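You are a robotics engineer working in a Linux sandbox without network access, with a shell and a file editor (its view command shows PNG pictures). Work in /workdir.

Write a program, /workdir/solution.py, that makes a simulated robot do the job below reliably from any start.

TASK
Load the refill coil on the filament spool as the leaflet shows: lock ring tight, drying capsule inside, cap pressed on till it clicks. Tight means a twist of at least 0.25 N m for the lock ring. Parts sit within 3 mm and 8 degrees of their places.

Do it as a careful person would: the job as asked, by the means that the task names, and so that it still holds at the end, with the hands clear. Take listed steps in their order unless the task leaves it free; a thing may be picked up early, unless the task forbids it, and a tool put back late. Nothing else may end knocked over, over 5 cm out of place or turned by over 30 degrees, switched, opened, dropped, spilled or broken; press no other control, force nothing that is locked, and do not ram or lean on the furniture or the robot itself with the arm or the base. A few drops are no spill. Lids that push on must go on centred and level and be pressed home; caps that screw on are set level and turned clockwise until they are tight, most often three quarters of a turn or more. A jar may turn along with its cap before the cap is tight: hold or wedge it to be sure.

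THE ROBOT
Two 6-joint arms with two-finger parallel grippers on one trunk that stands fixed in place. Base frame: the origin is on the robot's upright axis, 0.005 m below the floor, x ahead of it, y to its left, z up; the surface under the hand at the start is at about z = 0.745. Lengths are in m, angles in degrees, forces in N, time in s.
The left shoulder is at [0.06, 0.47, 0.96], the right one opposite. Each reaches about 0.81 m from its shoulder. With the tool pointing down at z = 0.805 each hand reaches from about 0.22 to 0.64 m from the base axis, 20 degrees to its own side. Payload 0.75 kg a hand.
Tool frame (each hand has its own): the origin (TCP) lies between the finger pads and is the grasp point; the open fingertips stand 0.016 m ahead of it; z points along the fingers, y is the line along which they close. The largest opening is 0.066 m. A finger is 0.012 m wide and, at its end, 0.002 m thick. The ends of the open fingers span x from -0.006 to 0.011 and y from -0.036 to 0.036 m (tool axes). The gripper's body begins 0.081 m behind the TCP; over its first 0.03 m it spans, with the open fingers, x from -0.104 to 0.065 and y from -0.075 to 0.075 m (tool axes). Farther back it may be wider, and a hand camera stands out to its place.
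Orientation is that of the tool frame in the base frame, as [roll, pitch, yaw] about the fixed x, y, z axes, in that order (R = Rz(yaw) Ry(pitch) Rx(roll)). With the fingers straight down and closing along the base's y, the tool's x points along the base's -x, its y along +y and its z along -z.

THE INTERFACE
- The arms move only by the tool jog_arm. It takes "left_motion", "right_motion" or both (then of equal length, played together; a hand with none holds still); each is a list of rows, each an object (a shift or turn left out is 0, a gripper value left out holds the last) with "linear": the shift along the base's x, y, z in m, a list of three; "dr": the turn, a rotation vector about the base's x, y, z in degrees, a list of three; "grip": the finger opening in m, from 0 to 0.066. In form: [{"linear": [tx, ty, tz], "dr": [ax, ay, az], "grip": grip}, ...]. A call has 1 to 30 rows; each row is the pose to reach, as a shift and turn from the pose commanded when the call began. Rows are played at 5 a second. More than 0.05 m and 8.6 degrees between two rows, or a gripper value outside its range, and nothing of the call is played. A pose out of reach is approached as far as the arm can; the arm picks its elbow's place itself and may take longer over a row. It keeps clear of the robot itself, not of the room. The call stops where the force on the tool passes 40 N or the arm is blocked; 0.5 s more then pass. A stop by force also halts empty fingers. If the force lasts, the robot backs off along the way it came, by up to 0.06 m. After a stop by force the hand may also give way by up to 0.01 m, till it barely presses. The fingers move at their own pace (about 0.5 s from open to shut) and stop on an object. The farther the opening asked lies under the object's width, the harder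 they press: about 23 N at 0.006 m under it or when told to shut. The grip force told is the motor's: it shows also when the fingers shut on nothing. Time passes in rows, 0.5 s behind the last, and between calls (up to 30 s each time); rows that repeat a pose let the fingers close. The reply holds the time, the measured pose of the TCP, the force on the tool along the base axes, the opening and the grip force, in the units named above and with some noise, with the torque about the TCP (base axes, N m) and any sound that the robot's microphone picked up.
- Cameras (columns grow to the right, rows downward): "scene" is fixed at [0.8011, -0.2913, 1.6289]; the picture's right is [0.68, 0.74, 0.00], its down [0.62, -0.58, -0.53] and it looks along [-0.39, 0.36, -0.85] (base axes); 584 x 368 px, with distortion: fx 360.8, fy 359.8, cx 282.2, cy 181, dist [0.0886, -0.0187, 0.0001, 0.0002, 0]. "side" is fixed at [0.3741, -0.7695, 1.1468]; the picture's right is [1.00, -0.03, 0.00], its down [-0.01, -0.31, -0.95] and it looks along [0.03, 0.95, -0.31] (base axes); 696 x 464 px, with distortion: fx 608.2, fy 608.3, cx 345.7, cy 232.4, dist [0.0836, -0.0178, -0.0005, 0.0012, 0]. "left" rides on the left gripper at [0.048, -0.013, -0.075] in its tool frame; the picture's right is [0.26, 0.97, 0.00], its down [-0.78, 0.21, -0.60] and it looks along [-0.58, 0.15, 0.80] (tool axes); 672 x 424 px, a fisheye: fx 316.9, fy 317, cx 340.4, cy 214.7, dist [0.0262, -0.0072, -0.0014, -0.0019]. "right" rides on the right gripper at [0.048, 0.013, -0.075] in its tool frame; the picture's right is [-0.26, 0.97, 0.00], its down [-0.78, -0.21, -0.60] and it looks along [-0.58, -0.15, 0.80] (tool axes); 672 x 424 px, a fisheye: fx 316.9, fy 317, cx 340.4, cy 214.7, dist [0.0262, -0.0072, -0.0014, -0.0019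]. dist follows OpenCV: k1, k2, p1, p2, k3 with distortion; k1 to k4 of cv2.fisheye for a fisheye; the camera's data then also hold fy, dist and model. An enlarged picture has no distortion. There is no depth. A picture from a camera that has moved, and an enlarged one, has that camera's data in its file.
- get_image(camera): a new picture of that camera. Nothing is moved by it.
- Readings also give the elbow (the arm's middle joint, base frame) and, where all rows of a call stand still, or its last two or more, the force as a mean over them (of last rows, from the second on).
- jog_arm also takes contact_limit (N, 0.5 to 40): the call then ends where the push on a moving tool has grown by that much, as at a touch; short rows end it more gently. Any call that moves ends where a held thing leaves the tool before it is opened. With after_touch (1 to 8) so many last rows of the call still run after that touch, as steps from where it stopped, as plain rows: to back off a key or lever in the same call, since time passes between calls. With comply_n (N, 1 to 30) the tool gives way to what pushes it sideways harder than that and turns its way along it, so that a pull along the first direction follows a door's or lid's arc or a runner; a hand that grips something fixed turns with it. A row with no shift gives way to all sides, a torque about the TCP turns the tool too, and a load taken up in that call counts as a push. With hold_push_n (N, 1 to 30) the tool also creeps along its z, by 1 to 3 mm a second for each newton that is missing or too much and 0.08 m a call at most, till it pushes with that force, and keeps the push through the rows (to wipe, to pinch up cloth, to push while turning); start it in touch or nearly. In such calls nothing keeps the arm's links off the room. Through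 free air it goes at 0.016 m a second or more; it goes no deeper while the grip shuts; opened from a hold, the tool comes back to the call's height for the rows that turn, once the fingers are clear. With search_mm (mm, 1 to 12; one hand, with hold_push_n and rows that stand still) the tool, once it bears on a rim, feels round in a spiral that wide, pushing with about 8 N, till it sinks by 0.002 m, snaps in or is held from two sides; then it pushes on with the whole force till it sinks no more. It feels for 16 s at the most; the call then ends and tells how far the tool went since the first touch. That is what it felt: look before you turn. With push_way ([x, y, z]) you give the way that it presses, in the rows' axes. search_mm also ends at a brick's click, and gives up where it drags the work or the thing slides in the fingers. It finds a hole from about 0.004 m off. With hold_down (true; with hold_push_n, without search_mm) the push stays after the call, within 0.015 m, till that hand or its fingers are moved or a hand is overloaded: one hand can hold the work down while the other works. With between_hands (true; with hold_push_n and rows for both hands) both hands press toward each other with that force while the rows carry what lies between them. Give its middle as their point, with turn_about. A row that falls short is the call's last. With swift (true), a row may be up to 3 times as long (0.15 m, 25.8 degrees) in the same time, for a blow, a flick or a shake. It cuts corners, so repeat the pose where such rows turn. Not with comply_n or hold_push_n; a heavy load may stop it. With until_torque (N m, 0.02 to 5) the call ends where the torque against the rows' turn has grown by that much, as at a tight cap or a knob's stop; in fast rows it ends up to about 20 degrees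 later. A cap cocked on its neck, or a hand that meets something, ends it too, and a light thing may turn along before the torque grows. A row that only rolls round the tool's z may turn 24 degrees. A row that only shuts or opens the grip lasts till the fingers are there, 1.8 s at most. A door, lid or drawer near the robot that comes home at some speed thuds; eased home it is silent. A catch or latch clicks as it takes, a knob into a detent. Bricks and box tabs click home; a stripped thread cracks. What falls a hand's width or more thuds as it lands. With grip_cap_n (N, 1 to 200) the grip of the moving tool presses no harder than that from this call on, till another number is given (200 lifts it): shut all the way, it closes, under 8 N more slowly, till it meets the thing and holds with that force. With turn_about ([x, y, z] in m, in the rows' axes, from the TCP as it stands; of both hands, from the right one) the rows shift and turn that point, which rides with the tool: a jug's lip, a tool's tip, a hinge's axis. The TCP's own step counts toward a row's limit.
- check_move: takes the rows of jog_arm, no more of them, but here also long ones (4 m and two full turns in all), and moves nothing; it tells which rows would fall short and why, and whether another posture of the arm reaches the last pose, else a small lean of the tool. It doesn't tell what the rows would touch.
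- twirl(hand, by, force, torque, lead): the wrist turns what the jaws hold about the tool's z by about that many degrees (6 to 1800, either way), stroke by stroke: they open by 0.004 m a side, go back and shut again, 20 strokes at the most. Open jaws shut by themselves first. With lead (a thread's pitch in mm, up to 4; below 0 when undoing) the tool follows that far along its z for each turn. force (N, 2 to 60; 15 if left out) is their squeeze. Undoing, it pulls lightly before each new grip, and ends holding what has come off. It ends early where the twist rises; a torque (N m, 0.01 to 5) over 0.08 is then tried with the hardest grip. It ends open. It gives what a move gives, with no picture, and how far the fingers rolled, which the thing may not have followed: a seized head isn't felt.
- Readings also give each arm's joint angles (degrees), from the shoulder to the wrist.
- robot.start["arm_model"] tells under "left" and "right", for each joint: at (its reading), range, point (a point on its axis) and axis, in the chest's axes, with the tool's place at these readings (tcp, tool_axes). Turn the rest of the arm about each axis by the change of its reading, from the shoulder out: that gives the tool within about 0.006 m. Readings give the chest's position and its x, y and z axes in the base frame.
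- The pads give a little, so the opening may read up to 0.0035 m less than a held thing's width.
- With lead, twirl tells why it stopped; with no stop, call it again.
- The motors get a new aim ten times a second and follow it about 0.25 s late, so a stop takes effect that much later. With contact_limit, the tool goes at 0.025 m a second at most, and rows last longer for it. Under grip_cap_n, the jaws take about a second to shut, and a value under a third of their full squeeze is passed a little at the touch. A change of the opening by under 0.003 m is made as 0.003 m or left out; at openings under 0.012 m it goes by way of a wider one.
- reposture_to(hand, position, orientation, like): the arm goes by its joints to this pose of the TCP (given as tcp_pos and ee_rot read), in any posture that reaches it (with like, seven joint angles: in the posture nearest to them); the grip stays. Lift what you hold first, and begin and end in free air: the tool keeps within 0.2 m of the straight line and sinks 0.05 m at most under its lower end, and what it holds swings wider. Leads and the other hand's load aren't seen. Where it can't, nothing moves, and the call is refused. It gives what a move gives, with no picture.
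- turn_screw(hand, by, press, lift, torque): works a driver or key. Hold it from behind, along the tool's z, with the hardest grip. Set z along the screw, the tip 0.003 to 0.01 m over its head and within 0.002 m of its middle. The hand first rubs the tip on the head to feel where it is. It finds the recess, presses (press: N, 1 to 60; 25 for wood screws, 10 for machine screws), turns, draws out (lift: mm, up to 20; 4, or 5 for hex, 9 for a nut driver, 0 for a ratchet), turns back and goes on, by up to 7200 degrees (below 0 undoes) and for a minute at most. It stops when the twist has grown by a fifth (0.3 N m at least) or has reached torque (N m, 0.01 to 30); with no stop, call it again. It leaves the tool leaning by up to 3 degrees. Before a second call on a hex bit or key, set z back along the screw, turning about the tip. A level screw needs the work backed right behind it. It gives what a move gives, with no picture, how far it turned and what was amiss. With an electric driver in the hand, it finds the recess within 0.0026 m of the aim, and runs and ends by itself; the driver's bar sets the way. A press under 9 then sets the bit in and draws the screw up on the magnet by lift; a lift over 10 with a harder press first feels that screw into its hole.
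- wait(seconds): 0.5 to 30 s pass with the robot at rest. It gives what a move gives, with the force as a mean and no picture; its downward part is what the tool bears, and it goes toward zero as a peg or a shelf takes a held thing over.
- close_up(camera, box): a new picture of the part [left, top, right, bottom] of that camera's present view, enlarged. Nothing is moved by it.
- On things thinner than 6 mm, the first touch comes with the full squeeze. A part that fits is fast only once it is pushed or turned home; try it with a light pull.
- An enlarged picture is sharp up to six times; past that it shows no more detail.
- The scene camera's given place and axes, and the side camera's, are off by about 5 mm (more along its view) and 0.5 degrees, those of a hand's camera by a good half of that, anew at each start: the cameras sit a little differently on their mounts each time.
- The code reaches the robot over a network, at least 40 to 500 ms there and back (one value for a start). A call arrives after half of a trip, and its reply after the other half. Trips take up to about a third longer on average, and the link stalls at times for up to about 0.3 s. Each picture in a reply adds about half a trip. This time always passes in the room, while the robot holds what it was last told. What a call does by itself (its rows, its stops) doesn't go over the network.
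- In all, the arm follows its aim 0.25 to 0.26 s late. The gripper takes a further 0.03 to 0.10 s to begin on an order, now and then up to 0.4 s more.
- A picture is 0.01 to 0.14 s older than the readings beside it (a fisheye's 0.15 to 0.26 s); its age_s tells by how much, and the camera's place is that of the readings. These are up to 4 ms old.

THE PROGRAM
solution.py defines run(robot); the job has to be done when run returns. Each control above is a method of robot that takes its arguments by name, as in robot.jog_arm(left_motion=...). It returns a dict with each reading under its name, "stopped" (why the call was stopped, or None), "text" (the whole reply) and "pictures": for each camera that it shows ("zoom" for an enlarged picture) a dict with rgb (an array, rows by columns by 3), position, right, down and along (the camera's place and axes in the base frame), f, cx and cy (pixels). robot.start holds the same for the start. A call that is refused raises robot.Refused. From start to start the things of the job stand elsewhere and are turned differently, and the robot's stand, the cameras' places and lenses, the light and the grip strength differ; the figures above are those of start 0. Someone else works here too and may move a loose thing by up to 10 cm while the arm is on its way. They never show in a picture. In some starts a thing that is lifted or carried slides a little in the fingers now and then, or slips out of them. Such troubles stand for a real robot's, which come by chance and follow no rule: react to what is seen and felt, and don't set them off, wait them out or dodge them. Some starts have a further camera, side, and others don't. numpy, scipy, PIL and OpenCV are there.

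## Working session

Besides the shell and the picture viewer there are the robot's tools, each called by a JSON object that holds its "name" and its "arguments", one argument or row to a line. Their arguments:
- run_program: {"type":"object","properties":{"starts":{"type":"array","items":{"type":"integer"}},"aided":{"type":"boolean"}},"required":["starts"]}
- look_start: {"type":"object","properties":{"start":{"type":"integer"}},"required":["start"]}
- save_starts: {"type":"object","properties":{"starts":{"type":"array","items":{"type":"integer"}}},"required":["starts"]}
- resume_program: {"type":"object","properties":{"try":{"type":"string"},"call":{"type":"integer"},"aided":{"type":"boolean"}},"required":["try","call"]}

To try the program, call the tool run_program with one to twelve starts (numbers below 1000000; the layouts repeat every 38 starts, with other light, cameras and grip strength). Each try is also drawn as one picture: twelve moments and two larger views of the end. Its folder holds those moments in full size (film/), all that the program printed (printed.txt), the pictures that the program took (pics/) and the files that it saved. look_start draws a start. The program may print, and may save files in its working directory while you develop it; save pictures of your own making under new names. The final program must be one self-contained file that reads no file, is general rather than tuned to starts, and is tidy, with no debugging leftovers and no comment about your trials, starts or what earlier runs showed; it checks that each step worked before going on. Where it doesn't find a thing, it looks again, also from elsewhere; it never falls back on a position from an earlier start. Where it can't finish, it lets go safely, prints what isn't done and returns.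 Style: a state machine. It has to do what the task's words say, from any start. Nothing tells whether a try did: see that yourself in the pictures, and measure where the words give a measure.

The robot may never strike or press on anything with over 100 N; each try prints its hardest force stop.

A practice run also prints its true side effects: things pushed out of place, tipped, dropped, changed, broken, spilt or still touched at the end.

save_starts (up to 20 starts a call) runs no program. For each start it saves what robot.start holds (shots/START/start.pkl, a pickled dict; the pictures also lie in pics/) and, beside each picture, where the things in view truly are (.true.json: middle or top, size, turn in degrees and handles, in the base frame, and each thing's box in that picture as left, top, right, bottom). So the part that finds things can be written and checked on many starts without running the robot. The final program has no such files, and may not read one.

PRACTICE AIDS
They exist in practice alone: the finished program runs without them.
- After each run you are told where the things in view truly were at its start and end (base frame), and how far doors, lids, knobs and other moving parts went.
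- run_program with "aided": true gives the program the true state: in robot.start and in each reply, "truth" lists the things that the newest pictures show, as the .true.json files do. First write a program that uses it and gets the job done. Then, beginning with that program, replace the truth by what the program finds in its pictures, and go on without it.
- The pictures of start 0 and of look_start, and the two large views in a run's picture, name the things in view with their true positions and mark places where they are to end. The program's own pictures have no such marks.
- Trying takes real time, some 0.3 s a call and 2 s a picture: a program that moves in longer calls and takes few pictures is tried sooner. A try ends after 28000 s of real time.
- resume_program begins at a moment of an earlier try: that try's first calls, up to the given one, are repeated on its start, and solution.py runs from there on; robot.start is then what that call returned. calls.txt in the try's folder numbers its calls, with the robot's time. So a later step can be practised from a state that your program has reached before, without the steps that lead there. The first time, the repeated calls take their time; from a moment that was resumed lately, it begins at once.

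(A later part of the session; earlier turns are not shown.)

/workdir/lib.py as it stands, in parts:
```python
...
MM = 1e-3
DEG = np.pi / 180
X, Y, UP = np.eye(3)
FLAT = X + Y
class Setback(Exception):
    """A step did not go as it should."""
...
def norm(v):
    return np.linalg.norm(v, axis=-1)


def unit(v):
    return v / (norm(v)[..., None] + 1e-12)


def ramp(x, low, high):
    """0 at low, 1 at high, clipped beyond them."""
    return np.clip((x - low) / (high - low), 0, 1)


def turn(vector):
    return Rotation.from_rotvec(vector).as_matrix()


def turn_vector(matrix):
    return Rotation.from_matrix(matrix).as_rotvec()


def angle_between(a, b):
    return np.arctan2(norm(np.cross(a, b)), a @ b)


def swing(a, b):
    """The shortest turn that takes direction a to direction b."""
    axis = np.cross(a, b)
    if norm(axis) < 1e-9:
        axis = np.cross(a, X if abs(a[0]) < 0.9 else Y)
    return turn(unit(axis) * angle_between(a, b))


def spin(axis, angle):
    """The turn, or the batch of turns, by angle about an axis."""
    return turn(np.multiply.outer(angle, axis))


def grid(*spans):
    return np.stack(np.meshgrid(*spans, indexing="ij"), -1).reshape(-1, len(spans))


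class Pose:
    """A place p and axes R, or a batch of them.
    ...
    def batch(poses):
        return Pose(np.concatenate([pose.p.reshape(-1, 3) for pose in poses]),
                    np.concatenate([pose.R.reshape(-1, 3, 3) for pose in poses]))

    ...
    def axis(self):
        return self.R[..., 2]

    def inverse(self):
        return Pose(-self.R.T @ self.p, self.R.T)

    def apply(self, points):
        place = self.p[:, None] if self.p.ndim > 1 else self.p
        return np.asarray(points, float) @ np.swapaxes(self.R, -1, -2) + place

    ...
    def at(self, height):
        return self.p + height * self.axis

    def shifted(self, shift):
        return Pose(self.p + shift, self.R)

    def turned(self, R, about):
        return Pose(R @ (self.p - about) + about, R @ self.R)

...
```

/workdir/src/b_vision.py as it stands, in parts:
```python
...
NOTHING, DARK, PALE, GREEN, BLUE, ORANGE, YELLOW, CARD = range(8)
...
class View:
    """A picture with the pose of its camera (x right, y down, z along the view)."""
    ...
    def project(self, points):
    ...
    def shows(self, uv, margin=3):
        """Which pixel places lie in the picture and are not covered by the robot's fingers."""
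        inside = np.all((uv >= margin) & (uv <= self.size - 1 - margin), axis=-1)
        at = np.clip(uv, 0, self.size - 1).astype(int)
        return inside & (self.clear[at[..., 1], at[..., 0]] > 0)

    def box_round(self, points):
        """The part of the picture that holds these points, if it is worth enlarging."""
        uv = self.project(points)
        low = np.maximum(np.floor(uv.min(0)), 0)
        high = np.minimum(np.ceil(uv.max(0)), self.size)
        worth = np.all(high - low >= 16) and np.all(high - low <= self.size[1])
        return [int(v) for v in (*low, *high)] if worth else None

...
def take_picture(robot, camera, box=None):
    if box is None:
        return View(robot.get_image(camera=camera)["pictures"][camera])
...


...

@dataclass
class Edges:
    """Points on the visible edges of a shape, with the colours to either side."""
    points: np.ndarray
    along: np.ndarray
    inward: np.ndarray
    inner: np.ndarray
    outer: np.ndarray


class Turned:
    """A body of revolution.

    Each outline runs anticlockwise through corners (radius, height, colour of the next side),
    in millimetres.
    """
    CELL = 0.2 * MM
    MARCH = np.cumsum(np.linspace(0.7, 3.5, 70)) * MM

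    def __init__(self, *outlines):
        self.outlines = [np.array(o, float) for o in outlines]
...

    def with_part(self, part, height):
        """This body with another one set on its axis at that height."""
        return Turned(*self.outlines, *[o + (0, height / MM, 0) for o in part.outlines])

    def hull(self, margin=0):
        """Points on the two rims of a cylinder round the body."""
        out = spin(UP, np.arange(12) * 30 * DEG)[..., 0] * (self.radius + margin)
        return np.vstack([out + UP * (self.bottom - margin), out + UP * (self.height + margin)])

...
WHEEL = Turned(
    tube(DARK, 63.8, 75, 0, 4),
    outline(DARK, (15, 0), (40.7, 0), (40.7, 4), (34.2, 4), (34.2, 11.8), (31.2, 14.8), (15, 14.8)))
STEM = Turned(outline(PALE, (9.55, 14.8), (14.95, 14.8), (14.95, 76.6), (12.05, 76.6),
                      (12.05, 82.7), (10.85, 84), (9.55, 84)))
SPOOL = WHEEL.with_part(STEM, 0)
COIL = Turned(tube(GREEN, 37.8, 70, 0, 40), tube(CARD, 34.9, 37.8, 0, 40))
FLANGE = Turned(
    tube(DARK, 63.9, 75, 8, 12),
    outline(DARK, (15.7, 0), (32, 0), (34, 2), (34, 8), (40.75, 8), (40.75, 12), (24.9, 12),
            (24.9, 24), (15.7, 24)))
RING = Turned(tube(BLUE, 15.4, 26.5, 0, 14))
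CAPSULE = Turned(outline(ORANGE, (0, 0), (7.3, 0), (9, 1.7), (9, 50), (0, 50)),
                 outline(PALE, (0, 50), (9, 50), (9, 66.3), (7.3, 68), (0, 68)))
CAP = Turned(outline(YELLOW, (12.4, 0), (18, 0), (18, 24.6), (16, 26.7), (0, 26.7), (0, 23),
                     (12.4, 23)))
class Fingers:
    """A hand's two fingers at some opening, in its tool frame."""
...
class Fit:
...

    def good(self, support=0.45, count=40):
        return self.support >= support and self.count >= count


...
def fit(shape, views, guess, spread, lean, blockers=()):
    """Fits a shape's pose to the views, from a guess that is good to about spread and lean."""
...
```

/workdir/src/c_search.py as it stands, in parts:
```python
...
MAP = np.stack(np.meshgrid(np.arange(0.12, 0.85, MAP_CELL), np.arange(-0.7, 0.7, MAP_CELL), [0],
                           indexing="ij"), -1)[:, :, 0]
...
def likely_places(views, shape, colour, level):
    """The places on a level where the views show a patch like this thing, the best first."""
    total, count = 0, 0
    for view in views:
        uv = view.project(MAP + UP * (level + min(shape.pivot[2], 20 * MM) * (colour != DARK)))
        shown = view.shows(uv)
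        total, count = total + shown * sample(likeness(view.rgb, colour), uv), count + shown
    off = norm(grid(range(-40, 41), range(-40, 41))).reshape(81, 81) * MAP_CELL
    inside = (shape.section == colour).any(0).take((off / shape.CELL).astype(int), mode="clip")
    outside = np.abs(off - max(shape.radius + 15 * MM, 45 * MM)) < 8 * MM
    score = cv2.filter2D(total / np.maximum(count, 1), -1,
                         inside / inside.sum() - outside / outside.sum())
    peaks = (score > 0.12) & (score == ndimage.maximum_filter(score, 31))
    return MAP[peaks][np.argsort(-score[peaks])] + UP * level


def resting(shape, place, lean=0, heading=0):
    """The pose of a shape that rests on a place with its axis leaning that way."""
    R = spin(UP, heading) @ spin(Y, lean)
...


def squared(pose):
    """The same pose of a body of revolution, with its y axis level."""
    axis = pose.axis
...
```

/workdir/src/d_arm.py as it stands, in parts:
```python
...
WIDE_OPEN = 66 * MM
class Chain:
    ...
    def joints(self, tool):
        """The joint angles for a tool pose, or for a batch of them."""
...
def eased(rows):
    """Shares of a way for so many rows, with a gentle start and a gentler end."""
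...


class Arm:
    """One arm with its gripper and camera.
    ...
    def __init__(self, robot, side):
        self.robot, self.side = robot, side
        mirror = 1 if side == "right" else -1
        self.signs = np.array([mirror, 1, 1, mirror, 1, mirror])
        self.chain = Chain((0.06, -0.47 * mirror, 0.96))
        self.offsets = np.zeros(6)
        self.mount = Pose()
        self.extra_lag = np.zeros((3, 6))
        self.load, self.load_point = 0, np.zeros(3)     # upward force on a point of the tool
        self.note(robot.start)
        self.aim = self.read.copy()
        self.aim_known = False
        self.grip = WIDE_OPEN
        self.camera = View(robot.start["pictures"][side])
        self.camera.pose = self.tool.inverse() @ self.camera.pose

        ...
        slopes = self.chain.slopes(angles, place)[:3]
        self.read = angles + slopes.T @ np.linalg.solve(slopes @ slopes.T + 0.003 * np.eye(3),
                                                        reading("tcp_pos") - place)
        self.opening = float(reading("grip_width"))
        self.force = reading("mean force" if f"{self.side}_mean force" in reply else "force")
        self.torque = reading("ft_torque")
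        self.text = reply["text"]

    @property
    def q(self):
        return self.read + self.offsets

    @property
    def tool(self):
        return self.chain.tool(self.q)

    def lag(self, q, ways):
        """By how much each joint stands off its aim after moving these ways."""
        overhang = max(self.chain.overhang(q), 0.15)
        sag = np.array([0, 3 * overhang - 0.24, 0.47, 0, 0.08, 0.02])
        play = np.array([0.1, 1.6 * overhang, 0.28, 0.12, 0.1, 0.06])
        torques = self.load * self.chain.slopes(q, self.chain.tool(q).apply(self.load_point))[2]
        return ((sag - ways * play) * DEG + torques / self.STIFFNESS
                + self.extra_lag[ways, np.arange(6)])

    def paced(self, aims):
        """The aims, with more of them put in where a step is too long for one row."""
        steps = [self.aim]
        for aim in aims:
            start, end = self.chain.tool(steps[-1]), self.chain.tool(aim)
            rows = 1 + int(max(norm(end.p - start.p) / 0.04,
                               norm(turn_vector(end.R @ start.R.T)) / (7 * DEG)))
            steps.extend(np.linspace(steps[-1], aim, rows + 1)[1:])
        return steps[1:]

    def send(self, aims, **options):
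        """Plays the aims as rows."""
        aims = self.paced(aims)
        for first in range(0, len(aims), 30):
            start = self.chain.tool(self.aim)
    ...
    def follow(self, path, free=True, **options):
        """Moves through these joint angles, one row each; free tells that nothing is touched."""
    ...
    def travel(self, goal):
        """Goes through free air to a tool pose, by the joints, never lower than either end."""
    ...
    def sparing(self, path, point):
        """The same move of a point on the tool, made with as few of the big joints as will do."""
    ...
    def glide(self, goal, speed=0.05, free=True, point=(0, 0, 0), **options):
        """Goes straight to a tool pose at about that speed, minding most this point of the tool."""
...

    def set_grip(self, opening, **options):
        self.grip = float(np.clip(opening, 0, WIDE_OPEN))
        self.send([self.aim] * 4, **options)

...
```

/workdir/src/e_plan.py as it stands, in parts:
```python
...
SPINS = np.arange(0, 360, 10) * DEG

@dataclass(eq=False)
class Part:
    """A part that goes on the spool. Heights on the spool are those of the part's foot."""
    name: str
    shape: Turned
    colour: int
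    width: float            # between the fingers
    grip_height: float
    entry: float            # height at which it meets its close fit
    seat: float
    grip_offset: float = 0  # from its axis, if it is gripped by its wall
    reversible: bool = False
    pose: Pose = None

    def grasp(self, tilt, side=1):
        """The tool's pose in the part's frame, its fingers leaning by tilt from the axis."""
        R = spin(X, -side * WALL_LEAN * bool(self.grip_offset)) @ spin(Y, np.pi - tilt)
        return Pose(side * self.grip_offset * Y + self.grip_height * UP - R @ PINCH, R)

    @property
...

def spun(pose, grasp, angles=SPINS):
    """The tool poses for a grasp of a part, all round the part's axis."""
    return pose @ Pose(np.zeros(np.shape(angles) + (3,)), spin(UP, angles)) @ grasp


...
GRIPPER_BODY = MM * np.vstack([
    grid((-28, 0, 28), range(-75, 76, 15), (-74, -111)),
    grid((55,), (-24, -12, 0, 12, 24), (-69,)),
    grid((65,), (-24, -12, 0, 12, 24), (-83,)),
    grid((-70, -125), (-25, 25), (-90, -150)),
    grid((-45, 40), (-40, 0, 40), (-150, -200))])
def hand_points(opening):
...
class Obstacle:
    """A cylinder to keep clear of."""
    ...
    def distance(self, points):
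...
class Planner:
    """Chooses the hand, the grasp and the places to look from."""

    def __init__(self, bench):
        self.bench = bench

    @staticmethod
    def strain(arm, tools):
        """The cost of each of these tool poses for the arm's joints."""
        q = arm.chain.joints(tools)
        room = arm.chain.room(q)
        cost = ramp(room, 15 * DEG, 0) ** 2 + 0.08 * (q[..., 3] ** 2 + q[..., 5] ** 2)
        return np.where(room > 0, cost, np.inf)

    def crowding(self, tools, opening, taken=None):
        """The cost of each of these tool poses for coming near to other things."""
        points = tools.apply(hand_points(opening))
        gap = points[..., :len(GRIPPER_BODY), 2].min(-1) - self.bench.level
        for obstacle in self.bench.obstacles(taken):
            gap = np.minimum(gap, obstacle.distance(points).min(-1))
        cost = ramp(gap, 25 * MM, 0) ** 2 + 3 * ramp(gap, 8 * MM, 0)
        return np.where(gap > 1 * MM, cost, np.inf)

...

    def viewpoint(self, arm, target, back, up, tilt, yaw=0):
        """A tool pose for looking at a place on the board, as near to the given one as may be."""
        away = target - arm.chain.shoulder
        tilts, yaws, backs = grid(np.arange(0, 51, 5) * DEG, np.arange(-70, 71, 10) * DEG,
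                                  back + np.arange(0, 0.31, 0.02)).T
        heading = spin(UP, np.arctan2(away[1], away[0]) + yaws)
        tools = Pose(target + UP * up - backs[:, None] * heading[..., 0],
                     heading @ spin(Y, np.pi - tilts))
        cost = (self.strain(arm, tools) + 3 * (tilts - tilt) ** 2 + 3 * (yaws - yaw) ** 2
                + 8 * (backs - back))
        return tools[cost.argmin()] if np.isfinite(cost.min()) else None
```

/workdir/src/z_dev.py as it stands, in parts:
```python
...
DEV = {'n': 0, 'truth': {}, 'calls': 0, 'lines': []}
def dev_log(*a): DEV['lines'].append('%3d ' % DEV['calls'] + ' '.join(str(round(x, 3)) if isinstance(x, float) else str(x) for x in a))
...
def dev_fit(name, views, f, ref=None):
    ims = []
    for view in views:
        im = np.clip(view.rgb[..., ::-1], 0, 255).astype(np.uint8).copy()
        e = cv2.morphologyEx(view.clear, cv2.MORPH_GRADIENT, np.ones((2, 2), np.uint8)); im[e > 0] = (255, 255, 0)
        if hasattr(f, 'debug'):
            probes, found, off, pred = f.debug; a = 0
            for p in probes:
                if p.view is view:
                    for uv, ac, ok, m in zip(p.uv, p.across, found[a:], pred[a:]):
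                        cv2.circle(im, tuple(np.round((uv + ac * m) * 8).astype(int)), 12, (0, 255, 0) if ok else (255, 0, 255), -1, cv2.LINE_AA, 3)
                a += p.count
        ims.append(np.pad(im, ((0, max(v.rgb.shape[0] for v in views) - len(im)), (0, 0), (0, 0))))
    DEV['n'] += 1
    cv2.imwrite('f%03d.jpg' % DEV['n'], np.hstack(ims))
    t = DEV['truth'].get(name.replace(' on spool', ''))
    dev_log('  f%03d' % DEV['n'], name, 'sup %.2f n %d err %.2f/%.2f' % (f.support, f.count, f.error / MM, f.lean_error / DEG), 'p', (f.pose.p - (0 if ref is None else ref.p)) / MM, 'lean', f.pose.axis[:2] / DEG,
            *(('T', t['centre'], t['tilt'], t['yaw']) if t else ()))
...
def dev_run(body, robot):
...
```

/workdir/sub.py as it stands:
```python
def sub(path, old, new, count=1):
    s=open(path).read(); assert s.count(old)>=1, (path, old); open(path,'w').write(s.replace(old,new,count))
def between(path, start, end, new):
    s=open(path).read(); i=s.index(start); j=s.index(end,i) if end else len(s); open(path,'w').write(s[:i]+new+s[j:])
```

```bash
cd /workdir && python3 - <<'EOF'
from sub import *
sub('src/c_search.py','MAP + UP * (level + min(shape.pivot[2], 20 * MM) * (colour != DARK)))','MAP + UP * level)')
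sub('src/c_search.py','return MAP[peaks][np.argsort(-score[peaks])] + UP * level','return MAP[peaks][np.argsort(-score[peaks])]')
open('src/c_search.py','a').write('''

class SceneCamera:
    def __init__(self, robot):
        self.robot = robot
        self.whole = View(robot.start["pictures"]["scene"])

    def look(self, at=None):
        """The camera's whole view, or a close one of these points."""
        return take_picture(self.robot, "scene", None if at is None else self.whole.box_round(at))


class Lookout:
    """A camera at rest, the scene's or a parked hand's, with the shift that sets its place right."""

    def __init__(self, camera):
        self.camera = camera
        self.shift = np.zeros(3)

    def look(self, at=None):
        view = self.camera.look(None if at is None else at - self.shift)
        view.pose = view.pose.shifted(self.shift)
        return view
''')
sub('src/b_vision.py','''    def good(self, support=0.45''','''    @property
    def merit(self):
        return self.count * self.support ** 2

    def good(self, support=0.45''')
sub('src/d_arm.py','''    def set_grip(self, opening, **options):''','''    def rise_to(self, height):
        """Goes straight up, as far toward that height as the arm reaches."""
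        steps = self.tool.shifted(np.outer(np.arange(0, height - self.tool.p[2], MM), UP))
        if len(steps.p) > 3:
            steps.R = np.tile(steps.R, (len(steps.p), 1, 1))
            reached = np.cumprod(self.chain.room(self.chain.joints(steps)) > -8 * DEG).sum()
            self.glide(steps[max(reached - 1, 0)], 0.08, free=False)

    def park(self):
        if norm(self.tool.p - self.rest.p) > 0.02:
            self.travel(self.rest)

    def set_grip(self, opening, **options):''')
sub('src/d_arm.py','''        self.offsets = np.zeros(6)
''','''        self.rest = Pose(self.chain.shoulder + (0.28, 0, 0.02),
                         spin(UP, mirror * 60 * DEG) @ spin(Y, 165 * DEG))
        self.offsets = np.zeros(6)
''')

between('src/e_plan.py','@dataclass(eq=False)','    def grasp(','''@dataclass(eq=False)
class Part:
    """A part that goes on the spool. Heights on the spool are those of the part's foot."""
    name: str
    shape: Turned
    colour: int
    patch: float            # height at which its colour shows
    width: float            # between the fingers
    grip_height: float
    entry: float            # height on the spool at which it meets its close fit
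    slides_to: float        # it goes at least this far down without force
    seat: float
    weight: float = 0
    grip_offset: float = 0  # from its axis, if it is gripped by its wall
    reversible: bool = False
    fastening: str = None
    pose: Pose = None

''')
between('src/e_plan.py','    @property\n    def opening','def spun(','''    @property
    def opening(self):
        return min(self.width + (10 if self.grip_offset else 22) * MM, WIDE_OPEN)

    @property
    def small(self):
        return 2 * self.shape.radius < WIDE_OPEN


def parts_in_order():
    def part(name, shape, colour, *sizes, **traits):
        return Part(name, shape, colour, *np.multiply(sizes, MM), **traits)

    return [
        part("refill coil", COIL, GREEN, 32, 38, 29, 16, 7, 4.2, weight=3, grip_offset=51.5 * MM,
             reversible=True),
        part("spool flange", FLANGE, DARK, 11, 50, 21.5, 77, 39.5, 36.3, weight=0.6),
        part("lock ring", RING, BLUE, 10, 53, 9.5, 77, 72, 60.3, reversible=True,
             fastening="thread"),
        part("drying capsule", CAPSULE, ORANGE, 12, 18, 61, 84, 45, 30),
        part("stem cap", CAP, YELLOW, 16, 36, 15, 100, 85, 76.6, fastening="click")]


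''')
between('src/e_plan.py','@dataclass\nclass Transfer','    @staticmethod','''@dataclass
class Transfer:
    """How an arm takes a part, and where it sets it down if that is not on the spool."""
    cost: float
    arm: Arm
    grasp: Pose
    pick: Pose
    stopover: Pose


class Planner:
    """Chooses the hand, the grasp and the places to look from."""
    STAND = np.array([0.17, 0.865])     # front and top of the robot's own table, with a margin
    REGRASP_COST = 1.5

    def __init__(self, bench):
        self.bench = bench
        self.shunned = []               # tool poses at which a grasp has failed

''')
between('src/e_plan.py','    def crowding(','    def viewpoint(','''    def crowding(self, tools, part):
        """The cost of each of these tool poses for coming near to anything but the part."""
        points = tools.apply(hand_points(part.opening))
        floor = min(self.bench.level, part.pose.apply(part.shape.hull())[:, 2].min())
        gaps = [points[:, :len(GRIPPER_BODY), 2] - self.bench.level,
                norm(np.maximum(points[..., ::2] - self.STAND, 0))]
        gaps += [obstacle.distance(points) for obstacle in self.bench.obstacles(part)]
        gap = np.hstack(gaps).min(1)
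        cost = ramp(gap, 25 * MM, 0) ** 2 + 3 * ramp(gap, 8 * MM, 0)
        cost += np.maximum(floor - points[..., 2].min(1), 0) / (3 * MM)
        for tool in self.shunned:
            cost += np.exp(-(norm(tools.apply(0.1 * np.eye(3)) - tool.apply(0.1 * np.eye(3))).max(1)
                             / 0.04) ** 2)
        return np.where(gap > 1 * MM, cost, np.inf)

    def best_spins(self, arm, part, pose, grasps, sweep=0):
        """For each grasp of a part at this pose: the best tool pose round its axis, and its cost.

        The hand is to have room for turning by sweep to either side.
        """
        tools = Pose.batch([spun(squared(pose), grasp) for grasp in grasps])
        lift = UP * (self.bench.carry_level + part.grip_height - pose.at(part.grip_height)[2])
        strain = self.strain(arm, tools).reshape(len(grasps), -1)
        strain = ndimage.maximum_filter1d(strain, 1 + 2 * round(sweep / SPINS[1]), mode="wrap")
        cost = strain.ravel() + self.strain(arm, tools.shifted(lift))
        open_to = np.isfinite(cost)
        if open_to.any():
            cost[open_to] += self.crowding(tools[open_to], part)
        best = cost.reshape(strain.shape).argmin(1) + len(SPINS) * np.arange(len(grasps))
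        return cost[best], tools[best]

    def stopovers(self, part):
        """Poses on free parts of the board where a part can be set down and gripped anew."""
        bench = self.bench
        places = bench.home + grid((-0.12, -0.06, 0), np.arange(-0.21, 0.22, 0.06), [0])
        room = np.min([obstacle.distance(places + UP * 2 * MM)
                       for obstacle in bench.obstacles(part) + bench.uneven], axis=0)
        places = places[room > max(part.shape.radius, part.shape.pivot[2]) + 15 * MM]
        stances = [(90 * DEG, heading) for heading in SPINS[::4]] if part.small else []
        if part.shape.height < 2 * part.shape.radius:
            stances.append((0, 0))
        return [resting(part.shape, place, *stance) for place in places for stance in stances]

    def first_leg(self, part, stopovers):
        """The first move on the cheapest way to the spool, which may lead over the stopovers."""
        tilts, sides = grid(np.arange(15, 166 if part.small else 66, 5) * DEG,
                            (1, -1) if part.grip_offset else (1,)).T
        grasps = [part.grasp(tilt, side) for tilt, side in zip(tilts, sides)]
        stations = [(part.pose, 0), *[(pose, 0) for pose in stopovers],
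                    (self.bench.on_spool(part.seat), 30 * DEG * (part.fastening == "thread"))]
        found = [[self.best_spins(arm, part, pose, grasps, sweep) for arm in self.bench.arms]
                 for pose, sweep in stations]
        costs = np.array([[cost for cost, _ in station] for station in found])
        legs = costs[:, None] + costs + np.minimum(2 * (tilts - 25 * DEG) ** 2, 1.5)
        rest = np.r_[np.full(len(stations) - 1, np.inf), 0]
        for _ in range(2):
            rest[1:-1] = self.REGRASP_COST + (legs.min((2, 3)) + rest).min(1)[1:-1]
        total = legs[0] + rest[:, None, None]
        station, hand, choice = np.unravel_index(total.argmin(), total.shape)
        return Transfer(total.min(), self.bench.arms[hand], grasps[choice],
                        found[0][hand][1][choice], stations[station][0] if rest[station] else None)

    def transfer(self, part):
        move = self.first_leg(part, [])
        if move.cost > self.REGRASP_COST + 0.7 and not self.bench.on_stem(part):
            move = self.first_leg(part, self.stopovers(part))
        if not np.isfinite(move.cost):
            raise Setback(f"neither hand can get at the {part.name}")
        return move

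    def sweep(self, arm, tool, way):
        """How far a hand can go round the stem that way (1: anticlockwise) from this tool pose."""
        angles = way * np.arange(0, 121, 2) * DEG
        tools = tool.turned(spin(UP, angles), self.bench.spool.p)
        ahead = unit((self.bench.spool.p - arm.chain.shoulder) * FLAT)
        heading = unit(tools.axis * FLAT)
        within = way * np.cross(ahead, heading)[:, 2] < np.sin(50 * DEG)
        within &= arm.chain.room(arm.chain.joints(tools)) > 2 * DEG * ramp(way * angles, 0, 0.2)
        return angles[max(np.cumprod(within[3:]).sum() + 2, 0)]

''')
EOF
cat > src/f_bench.py <<'EOF'


# ---------------------------------------------------------------------------------------------
# What is known of the bench
# ---------------------------------------------------------------------------------------------

class Bench:
    """The spool, the parts and the arms, and the looks that keep their poses up to date."""

    def __init__(self, robot):
        self.arms = [Arm(robot, "left"), Arm(robot, "right")]
        self.lookouts = [Lookout(camera) for camera in (SceneCamera(robot), *self.arms)]
        self.parts = parts_in_order()
        self.mounted = []
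        self.level = 0.75       # of the board: as the task gives it, until it has been measured
        self.spool = None
        self.home = None        # where the spool stood when it was measured first
        self.uneven = []        # places that are no good for setting things down
        self.sightings = []

    @property
    def loose(self):
        return [part for part in self.parts if part not in self.mounted]

    @property
    def stack(self):
        """The shape of the spool with all that is on it."""
        return SPOOL.with_parts([(part.shape, part.seat) for part in self.mounted])

    @property
    def deck(self):
        """The uppermost wide thing of the spool: its shape, colour and height."""
        for part in reversed(self.mounted):
            if not part.small:
                return part.shape, part.colour, part.seat + part.patch
        return WHEEL, DARK, 4 * MM

    @property
    def top(self):
        return max([SPOOL.height] + [part.seat + part.shape.height for part in self.mounted])

    @property
    def carry_level(self):
        return self.level + self.top + 20 * MM

    def on_spool(self, height):
        return self.spool.shifted(UP * height)

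    def on_stem(self, part):
        return norm((part.pose.apply(part.shape.pivot) - self.spool.p) * FLAT) < (
            22 * MM if part.grip_offset else 10 * MM) and part.pose.axis[2] > 0.8

    def obstacles(self, taken):
        found = [Obstacle(part.pose, part.shape.radius, part.shape.height) for part in self.loose
                 if part is not taken and part.pose is not None]
        return found + [Obstacle(self.spool, SPOOL.radius, self.deck[2] - 10 * MM),
                        Obstacle(self.spool, 0, STEM.height - 20 * MM)]

    def blockers(self, part):
        """What may hide some of a part."""
        return [(self.stack, self.spool)] + [(other.shape, other.pose) for other in self.loose
                                             if other is not part and other.pose is not None]

    # Searching

    def search_spool(self, camera):
        """Looks for the spool anywhere in a camera's view."""
        shape, colour, height = self.deck
        for place in likely_places([camera.look()], shape, colour, self.level + height)[:5]:
            found = self.see_stack(camera, Pose(place + UP * self.level), 12 * MM)
            if found is not None:
                return found
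        return None

    def stances(self, part, place):
        """The poses that a part may be in if its colour shows at this place."""
        shape = part.shape
        apart = norm((place - self.spool.p) * FLAT)
        levels = [0] if apart > SPOOL.radius + 20 * MM else [0, self.deck[2]]
        leans = [(0, 0)] if part.reversible else [(0, 0), (np.pi, 0)]
        if part.small:
            leans += [(90 * DEG, heading) for heading in SPINS[::3]]
        poses = [resting(shape, place + UP * (self.level + level), *lean)
                 for level in levels for lean in leans if apart > shape.radius]
        if apart < SPOOL.radius:
            poses += [self.on_spool(h) for h in np.arange(part.seat, self.top + 5 * MM, 10 * MM)]
        return poses

    def search(self, part, cameras, views):
        """Looks for a part anywhere in these views, which the cameras have just taken."""
        for place in likely_places(views, part.shape, part.colour, self.level + part.patch)[:4]:
            around = Pose(place + UP * self.level)
            close = [camera.look(around.apply(part.shape.hull(35 * MM)))
                     for camera, view in zip(cameras, views) if view.shows(view.project(around.p))]
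            trials = [[fit(part.shape, [view], pose, np.array([10, 10, 5]) * MM, 10 * DEG,
                           self.blockers(part)) for view in close]
                      for pose in self.stances(part, place)]
            fits = max(trials, key=lambda fits: sum(found.merit for found in fits))
            for view, found in zip(close, fits):  # DEV
                dev_fit("search " + part.name, [view], found)  # DEV
            fits = [found for found in fits if found.good(0.5, 25)]
            if fits:
                return max(fits, key=lambda found: found.merit).pose
        return None

    # Measuring

    def see_stack(self, camera, guess, spread, blockers=()):
        """The spool's pose as a camera finds it near the guess, if it does."""
        view = camera.look(guess.apply(self.stack.hull(2 * spread)))
        found = fit(self.stack, [view], guess, spread, 3 * spread, blockers)
        dev_fit("stack", [view], found, guess)  # DEV
        if found.good(0.5) and not self.mounted:
            stem = fit(STEM, [view], found.pose, 0.5 * MM, 0.3 * DEG, blockers)
            dev_log("  stem support", stem.support, stem.count)  # DEV
            if not stem.good(0.35, 15):
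                return None
        return found.pose if found.good(0.5) else None

    def see_stem(self, arm, blockers=()):
        """Measures the spool's place by its stem from close by. Returns whether that worked."""
        view = arm.look(self.on_spool(0.03).apply(STEM.hull(12 * MM) * (1, 1, 0.7)))
        blockers = [*blockers, *[(part.shape, self.on_spool(part.seat)) for part in self.mounted]]
        found = fit(STEM, [view], self.spool, 2 * MM, 0.1 * DEG, blockers)
        dev_fit("stem", [view], found, self.spool)  # DEV
        if found.good(0.5, 60):
            self.spool = Pose(found.pose.at(STEM.height) - UP * STEM.height)
        return found.good(0.5, 60)

    def watch_spool(self, busy, blockers):
        """Checks from afar that the spool is still in its place, and finds it again if not."""
        lookouts = [lookout for lookout in self.lookouts[::-1] if lookout.camera is not busy]
        for lookout in lookouts:
            found = self.see_stack(lookout, self.spool, 5 * MM, blockers)
            if found is not None:
                break
        else:
            found = next(filter(None, map(self.search_spool, lookouts)), None)
        if found is None:
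            raise Setback("the spool is not to be seen")
        shift = (found.p - self.spool.p) * FLAT
        if norm(shift) > 3 * MM:
            self.spool = self.spool.shifted(shift)

    def see(self, arm, part, guess, spread, lean):
        """Measures a part with a hand's camera."""
        view = arm.look(guess.apply(part.shape.hull(3 * spread)))
        found = fit(part.shape, [view], guess, spread, lean, self.blockers(part))
        dev_fit(part.name, [view], found, guess)  # DEV
        if not found.good():
            raise Setback(f"the {part.name} is not where it was")
        part.pose = found.pose

    # Calibrating the arms

    def find_fingers(self, arm, views):
        """Measures how the camera sits on the hand, from views given in the tool frame."""
        found = fit(Fingers(arm.opening), views, Pose(), 2.5 * MM, 0.3 * DEG)
        dev_fit("fingers", views, found)  # DEV
        if found.good():
            arm.mount = Pose(Fingers.pivot - found.pose.apply(Fingers.pivot))
        return found.good()

    def sight_spool(self, arm, view, spread):
        """Measures the bare spool with a hand's camera, to learn from it about the arm."""
        rough = fit(SPOOL, [view], self.spool, spread, 6 * spread)
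        dev_fit("spool", [view], rough)  # DEV
        pose = rough.pose if rough.good(0.55) else self.search_spool(arm)
        if pose is None:
            raise Setback("the spool is not where it was")
        views = [arm.look(pose.apply(shape.hull(5 * MM))) for shape in (SPOOL, STEM)]
        found = fit(SPOOL, views, pose, 1.5 * MM, 0.7 * DEG)
        dev_fit("spool", views, found)  # DEV
        if found.good(0.5):
            self.sightings.append((arm, arm.read, (arm.tool @ arm.mount).inverse() @ found.pose))

    def calibrate(self):
        """Finds the joints' offsets and the spool's place that agree best with all sightings."""
        doubt = np.r_[[8 * MM] * 3, np.tile(np.array([2, 1, 1, 4, 2, 3, 0.3, 0.3, 0.3]) * DEG, 2)]
        tips = [arm.mount.apply(Fingers.pivot) for arm in self.arms]

        def misses(x):
            self.spool = Pose(self.home + x[:3] * doubt[:3])
            for arm, tip, values in zip(self.arms, tips, (x * doubt)[3:].reshape(2, 9)):
                R = turn(values[6:])
                arm.offsets, arm.mount = values[:6], Pose(tip - R @ Fingers.pivot, R)
            found = [x]
            for arm, read, seen in self.sightings:
                pose = arm.chain.tool(read + arm.offsets) @ arm.mount @ seen
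                found += [(pose.at(0.06) - self.spool.at(0.06)) / (0.5 * MM),
                          pose.axis[:2] / (0.2 * DEG)]
            return np.concatenate(found)

        left = misses(least_squares(misses, np.zeros(len(doubt)), loss="soft_l1", f_scale=2).x)
        dev_log("calib", self.spool.p / MM, [a.offsets / DEG for a in self.arms], left[21:].std(), abs(left).max())  # DEV
        self.level = self.spool.p[2]
        if np.abs(left).max() > 6:
            raise Setback("the spool has moved while it was measured")
EOF
python3 - <<'EOF'
from sub import *
between('src/b_vision.py','    def with_part(','    def hull(','''    def with_parts(self, parts):
        """This body with others set on its axis, each given as (shape, height)."""
        return Turned(*self.outlines, *[outline + (0, height / MM, 0) for shape, height in parts
                                        for outline in shape.outlines])

''')
sub('src/b_vision.py','WHEEL.with_part(STEM, 0)','WHEEL.with_parts([(STEM, 0)])')
EOF
cat > src/g_job.py <<'EOF'


# ---------------------------------------------------------------------------------------------
# The job
# ---------------------------------------------------------------------------------------------

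TIGHT = 0.5             # N m: the twist that the lock ring is given
HOLD_DOWN = 15          # N: pressing on the ring like this keeps the spool from turning along
MOST_SETBACKS = 8       # for each part

# Places to measure the spool from: back, up, tilt, yaw.
SPOOL_VIEWS = [(0.15, 0.2, 10 * DEG, 0), (0.06, 0.14, 30 * DEG, -40 * DEG),
               (0.06, 0.14, 30 * DEG, 40 * DEG), (0, 0.125, 25 * DEG, 0), (0, 0.115, 45 * DEG, 0)]


class Job:
    """The state machine. Each state is a method that returns the next state, or raises Setback."""

    def __init__(self, robot):
        self.robot = robot
        self.bench = Bench(robot)
        self.planner = Planner(self.bench)
        self.part = None        # the part in work
        self.move = None        # how it is being moved
        self.arm = self.bench.arms[0]
        self.held = None        # its pose in the tool frame, while it is gripped
        self.place = None       # the tool's pose for setting it down
        self.setbacks = 0
        self.turned = 0

    def run(self):
        state = self.survey
        while state is not None:
            dev_log("##", state.__name__)  # DEV
            try:
                state = state()
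            except (Setback, self.robot.Refused) as setback:
                print(f"{state.__name__}: {setback}")
                dev_log("#### SETBACK", setback)  # DEV
                self.setbacks += 1
                state = self.recover if self.setbacks <= MOST_SETBACKS else self.give_up

    # Getting ready

    def survey(self):
        """Finds the spool."""
        bench = self.bench
        self.park()
        for camera in self.vantages():
            found = bench.search_spool(camera)
            if found is not None:
                bench.spool, bench.home = Pose(found.p), found.p
                return self.calibrate
        raise Setback("the spool is not to be seen")

    def calibrate(self):
        """Measures the spool from several sides, which tells how far each joint's reading is off."""
        bench = self.bench
        bench.sightings.clear()
        for arm in bench.arms:
            self.take_arm(arm)
            finger_views = []
            for number, way in enumerate(SPOOL_VIEWS):
                arm.travel(self.planner.viewpoint(arm, bench.spool.p, *way))
                view = arm.look()
                bench.sight_spool(arm, view, (8 if number else 15) * MM)
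                view.pose = (arm.tool @ arm.mount).inverse() @ view.pose
                view.clear[:] = 1
                finger_views.append(view)
                if number == 2:
                    bench.find_fingers(arm, finger_views)
                bench.calibrate()
        self.park()
        for lookout in bench.lookouts:
            found = bench.see_stack(lookout, bench.spool, 12 * MM)
            if found is not None:
                lookout.shift += bench.spool.p - found.p
        return self.next_part

    def next_part(self):
        if not self.bench.loose:
            return self.finish
        self.part = self.bench.loose[0]
        self.setbacks = 0
        self.planner.shunned.clear()
        return self.locate if self.part.pose is None else self.plan

    def locate(self):
        """Finds the part in work, and any other part whose place is not known."""
        bench, part = self.bench, self.part
        self.park()
        bench.watch_spool(None, [])
        part.pose = None
        views = [lookout.look() for lookout in bench.lookouts]
        for other in bench.loose:
            if other.pose is None:
                other.pose = bench.search(other, bench.lookouts, views)
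        if part.pose is None:
            finds = (bench.search(part, [camera], [camera.look()]) for camera in self.vantages())
            part.pose = next(filter(None, finds), None)
        if part.pose is None:
            raise Setback(f"the {part.name} is not to be seen")
        return self.plan

    # Picking up

    def plan(self):
        self.move = self.planner.transfer(self.part)
        dev_move(self)  # DEV
        self.take_arm(self.move.arm)
        return self.approach

    def approach(self):
        """Brings the hand near the part and measures it; plans anew if it lies otherwise."""
        arm, part, pick = self.arm, self.part, self.move.pick
        planned = part.pose
        arm.grip = part.opening
        arm.travel(pick.shifted(UP * (self.safe_height - pick.p[2]) - 0.1 * pick.axis * FLAT))
        self.bench.see(arm, part, planned, 8 * MM, 8 * DEG)
        if norm(part.pose.p - planned.p) > 12 * MM or part.pose.axis @ planned.axis < 0.995:
            return self.plan
        return self.grip

    def grip(self):
        arm, part = self.arm, self.part
        for height, speed in ((35 * MM, 0.1), (5 * MM, 0.05)):
            arm.glide(self.grasp_pose().shifted(UP * height), speed)
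            self.bench.see(arm, part, part.pose, 2 * MM, 2 * DEG)
        arm.glide(self.grasp_pose(), 0.02, free=False)
        self.planner.shunned.append(arm.tool)
        self.close_on_part()
        if self.bench.on_stem(part):
            self.place = arm.tool
            return self.insert
        return self.lift

    def lift(self):
        self.arm.rise_to(self.bench.carry_level + self.part.grip_height + 10 * MM)
        self.measure_held()
        return self.carry

    def carry(self):
        """Takes the part over its place, and makes sure of where that is."""
        arm, part, bench = self.arm, self.part, self.bench
        target = self.target
        cost, tools = self.planner.best_spins(arm, part, target, [self.held.inverse()])
        if not np.isfinite(cost[0]):
            raise Setback(f"the {part.name} cannot be set down as it is held")
        self.place = tools[0]
        rise = bench.carry_level + part.grip_height - target.at(part.grip_height)[2]
        arm.travel(self.tool_for(rise))
        self.measure_held()
        if self.move.stopover is not None:
            return self.set_down
        load = [(part.shape, part.pose)]
        if not (part.small and bench.see_stem(arm, load)):
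            bench.watch_spool(arm, load)
        return self.insert if norm(self.target.p - target.p) < 5 * MM else self.carry

    # Putting on

    def set_down(self):
        self.hold_at(20 * MM)
        self.lower(self.feel_weight(20 * MM))
        self.let_go()
        return self.locate

    def insert(self):
        """Lowers the part along the stem, and rocks it loose wherever it binds."""
        part, bench = self.part, self.bench
        deep_enough = part.slides_to - part.seat
        if self.height < bench.top - part.seat:
            weight = 0.6 - part.weight
        else:
            weight = self.feel_weight(bench.top - part.seat + 18 * MM)
            self.hold_at(part.entry - part.seat + 4 * MM)
        stuck = 0
        while stuck < 3:
            before = self.height
            self.lower(weight)
            if self.height < deep_enough:
                self.measure_held()
            if self.height < deep_enough:
                return {"thread": self.screw, "click": self.press}.get(part.fastening, self.release)
            stuck = stuck + 1 if self.height > before - 2 * MM else 0
            if stuck:
                self.hold_at(self.height + 2 * MM)
                self.measure_held()
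            self.rock(1 + 0.3 * stuck)
        raise Setback(f"the {part.name} does not go on")

    def screw(self):
        """Turns the ring clockwise as far as the arm can go, or until it is tight."""
        arm = self.arm
        start = self.tool_for(self.height, like=arm.tool)
        sweep = self.planner.sweep(arm, start, -1)
        arm.load = HOLD_DOWN
        arm.glide(start, free=False)
        for angle in np.arange(0, sweep + 4 * DEG, -8 * DEG):
            tools = start.turned(spin(UP, angle - 8 * DEG * eased(4)), self.bench.spool.p)
            arm.follow(arm.chain.joints(tools), free=False)
            self.turned += 8 * DEG
            twist = (arm.torque + np.cross(arm.tool.p - self.bench.spool.p, arm.force))[2]
            dev_log("   twist", self.turned / DEG, twist, "F", arm.force, "miss", (arm.tool.apply(self.held.p) - tools[-1].apply(self.held.p)) / MM, turn_vector(arm.tool.R @ tools[-1].R.T) / DEG, arm.opening / MM)  # DEV
            if twist > TIGHT:
                break
        arm.load = 0
        arm.glide(arm.tool, free=False)
        if twist > TIGHT:
            return self.release
        if self.turned > 6 * 2 * np.pi:
            raise Setback("the lock ring does not get tight")
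        return self.regrip

    def regrip(self):
        """Lets the ring go, swings the hand back and takes the ring again."""
        arm, part, bench = self.arm, self.part, self.bench
        part.pose, self.held = arm.tool @ self.held, None
        arm.set_grip(part.opening)
        self.measure_on_spool()
        start = self.grasp_pose(like=arm.tool).shifted(UP * 4 * MM)
        sweep = self.planner.sweep(arm, start, 1)
        tools = start.turned(spin(UP, sweep * eased(4 + int(sweep / (4 * DEG)))), bench.spool.p)
        arm.follow(arm.chain.joints(tools))
        self.measure_on_spool()
        arm.glide(self.grasp_pose(like=arm.tool), 0.02, free=False)
        self.close_on_part()
        return self.screw

    def press(self):
        """Presses the cap harder and harder until it clicks."""
        arm = self.arm
        for force in (8, 13, 18, 23, 27, 31):
            arm.load = force
            self.hold_at(self.height)
            clicked = "click" in arm.text
            self.measure_held()
            dev_log("   pressed", force, self.height / MM)  # DEV
            if clicked:
                break
        arm.load = 0
        arm.glide(arm.tool, free=False)
        return self.release

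    def release(self):
        self.let_go()
        return self.inspect

    def inspect(self):
        """Checks that the part sits where it belongs."""
        part, bench = self.part, self.bench
        self.measure_on_spool()
        off = part.pose.p - bench.on_spool(part.seat).p
        dev_log("   OFF", part.name, off / MM, angle_between(part.pose.axis, UP) / DEG)  # DEV
        if norm(off) > 8 * MM or angle_between(part.pose.axis, UP) > 4 * DEG:
            raise Setback(f"the {part.name} is not seated")
        bench.mounted.append(part)
        return self.next_part

    # Ending

    def recover(self):
        arm = self.arm
        if self.part is None:
            return self.survey
        if self.held is not None and arm.opening > self.part.width / 2:
            arm.load = -self.part.weight
            return self.lift
        self.let_go()
        return self.locate

    def finish(self):
        self.park()
        print("The spool is loaded.")

    def give_up(self):
        self.let_go()
        self.park()
        print("Not done:", ", ".join(part.name for part in self.bench.loose))

    # What the states share

    @property
    def safe_height(self):
        """At this height of the tool an empty hand is clear of everything on the board."""
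        return self.bench.carry_level + 35 * MM

    @property
    def target(self):
        stopover = self.move.stopover
        return self.bench.on_spool(self.part.seat) if stopover is None else stopover

    @property
    def height(self):
        """How high the held part is over its target."""
        return self.arm.tool.apply(self.held.p)[2] - self.target.p[2]

    def park(self):
        for arm in self.bench.arms:
            arm.park()

    def take_arm(self, arm):
        for other in self.bench.arms:
            if other is not arm:
                other.park()
        self.arm = arm

    def vantages(self):
        """Gives camera after camera: those at rest first, then the hands' from other places."""
        yield from self.bench.lookouts
        for arm in self.bench.arms:
            self.take_arm(arm)
            for x, share in ((0.5, 0), (0.3, 0), (0.35, 0.7), (0.6, 0.7)):
                place = np.array([x, share * arm.chain.shoulder[1], self.bench.level])
                arm.travel(self.planner.viewpoint(arm, place, 0.12, 0.2, 5 * DEG))
                yield arm

    def grasp_pose(self, like=None):
        """The planned grasp on the part as it lies now, turned round it as like a pose as may be."""
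        like = self.move.pick if like is None else like
        tools = spun(self.part.pose, self.move.grasp, np.arange(360) * DEG)
        return tools[np.einsum("nij,ij->n", tools.R, like.R).argmax()]

    def tool_for(self, height, like=None):
        """The tool pose that holds the part square and that high over its target."""
        planned = (self.place if like is None else like) @ self.held
        R = swing(planned.axis, self.target.axis) @ planned.R
        return Pose(self.target.p + UP * height, R) @ self.held.inverse()

    def close_on_part(self):
        arm, part = self.arm, self.part
        held = arm.tool.inverse() @ part.pose
        arm.set_grip(0)
        dev_log("   width", arm.opening / MM, "off", (held.inverse().p - spun(Pose(), self.move.grasp, np.arange(360) * DEG).p[np.einsum("nij,ij->n", spun(Pose(), self.move.grasp, np.arange(360) * DEG).R, held.inverse().R).argmax()]) / MM)  # DEV
        if abs(arm.opening + MM - part.width) > 5 * MM:
            raise Setback(f"the fingers have not got the {part.name}")
        self.held = held
        arm.load, arm.load_point = -part.weight, held.p

    def measure_held(self):
        arm, part = self.arm, self.part
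        self.bench.see(arm, part, arm.tool @ self.held, 3 * MM, 4 * DEG)
        self.held = arm.tool.inverse() @ part.pose

    def measure_on_spool(self):
        """Measures the spool and the part that is on its stem."""
        arm, part, bench = self.arm, self.part, self.bench
        bench.see(arm, part, part.pose, 3 * MM, 2 * DEG)
        if not bench.see_stem(arm, [(part.shape, part.pose)]):
            bench.spool = bench.spool.shifted((part.pose.p - bench.spool.p) * FLAT)

    def hold_at(self, height, free=False):
        """Moves the held part to that height over its target."""
        self.arm.glide(self.tool_for(height), 0.03, free, point=self.held.p)
        dev_log("   h %.0f" % (height / MM), "miss", (self.arm.tool.apply(self.held.p) - self.target.p - UP * height) / MM, "F", self.arm.force, "w %.1f" % (self.arm.opening / MM))  # DEV

    def feel_weight(self, height):
        """The upward force that is read while the part sinks through free air from that height."""
        forces = []
        for step in (1, 2, 3):
            self.hold_at(height - step * 4 * MM, free=True)
            forces.append(self.arm.force[2])
        return np.median(forces)

    def lower(self, weight):
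        """Lowers the held part step by step until it bears on something."""
        for height in np.arange(self.height - 5 * MM, -25 * MM, -5 * MM):
            self.hold_at(height)
            if (self.height - height) / (6 * MM) + (self.arm.force[2] - weight) / 8 > 1:
                return

    def rock(self, size):
        """Rubs the held part to and fro while it bears lightly on what stops it."""
        arm = self.arm
        middle = self.tool_for(self.height - 4 * MM)
        out = unit((middle.p - arm.chain.shoulder) * FLAT)
        phase = np.linspace(0, np.pi, 25)[1:, None]
        shifts = size * MM * np.sin(phase) ** 0.5 * (
            2.5 * np.sin(6 * phase) * out + 1.5 * np.sin(4 * phase) * np.cross(UP, out))
        path = arm.chain.joints(Pose.batch([middle.shifted(shift) for shift in shifts]))
        arm.follow(arm.sparing(path, middle.apply(self.held.p)), free=False)
        dev_log("   rocked", self.height / MM, arm.force)  # DEV

    def let_go(self):
        """Opens the fingers and takes the hand up and away."""
        arm = self.arm
        if self.held is not None:
            self.part.pose, self.held = arm.tool @ self.held, None
        arm.load = 0
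        arm.glide(arm.tool, free=False)
        arm.set_grip(self.part.opening)
        arm.rise_to(self.safe_height)


def run(robot):
    Job(robot).run()
EOF
cat > src/zz_exp.py <<'EOF'


def dev_move(job):
    m = job.move
    dev_log('==', job.part.name, m.arm.side, 'cost', m.cost, 'tilt', angle_between(m.grasp.axis, -UP) / DEG, m.arm.chain.joints(m.pick) / DEG, 'from', job.part.pose.p / MM, job.part.pose.axis, *(() if m.stopover is None else ('STOPOVER', m.stopover.p / MM, m.stopover.axis)))
def run(robot): dev_run(lambda r: Job(r).run(), robot)
EOF
python3 - <<'EOF'
from sub import *
sub('/workdir/src/z_dev.py',"t = DEV['truth'].get(name.replace(' on spool', ''))","t = DEV['truth'].get({'stem': 'spool half', 'stack': 'spool half'}.get(name, name.replace('search ', '')))")
EOF
./build.sh dev && python3 -c "import lib"
```

```text
(no output)
```

{"name": "run_program", "arguments": {
  "starts": [23,0],
  "aided": true
}}

```text
start 23: the program ran to its end; ended at 987 s after 522 calls; force stops 0; side effects: none; picture: runs/016_start23/film.png
truly, at the start (base frame, m): refill coil middle [0.49, 0.237, 0.768], turned -176.0 degrees; spool flange middle [0.505, -0.222, 0.76], turned -87.0 degrees; drying capsule middle [0.369, 0.045, 0.782], turned 81.0 degrees; lock ring middle [0.367, -0.025, 0.755], turned 111.0 degrees; stem cap middle [0.277, -0.125, 0.76], turned 113.0 degrees; spool half middle [0.493, -0.027, 0.79], turned -87.0 degrees; work board middle [0.448, -0.03, 0.751], turned -87.0 degrees
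truly, at the end (base frame, m): refill coil middle [0.489, -0.026, 0.772], turned -170.0 degrees; spool flange middle [0.489, -0.026, 0.797], turned -63.0 degrees; drying capsule middle [0.488, -0.026, 0.812], turned 62.0 degrees; lock ring middle [0.488, -0.026, 0.816], turned 111.0 degrees; stem cap middle [0.488, -0.026, 0.838], turned -177.0 degrees
insert: the spool flange does not go on
The spool is loaded.

start 0: the program ran to its end; ended at 814 s after 507 calls; force stops 0; side effects: none; picture: runs/016_start0/film.png
truly, at the start (base frame, m): refill coil middle [0.446, 0.358, 0.773], turned -12.0 degrees; spool flange middle [0.541, -0.153, 0.765], turned -71.0 degrees; drying capsule middle [0.34, 0.167, 0.787], turned -85.0 degrees; lock ring middle [0.345, 0.047, 0.76], turned -85.0 degrees; stem cap middle [0.325, -0.138, 0.766], turned -12.0 degrees; work board middle [0.439, 0.065, 0.756], turned -85.0 degrees; spool half middle [0.484, 0.068, 0.795], turned -85.0 degrees
truly, at the end (base frame, m): refill coil middle [0.472, 0.077, 0.777], turned -44.0 degrees; spool flange middle [0.472, 0.077, 0.802], turned -36.0 degrees; drying capsule middle [0.472, 0.077, 0.817], turned -87.0 degrees; lock ring middle [0.471, 0.078, 0.821], turned -97.0 degrees; stem cap middle [0.471, 0.078, 0.844], turned 13.0 degrees
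The spool is loaded.
```

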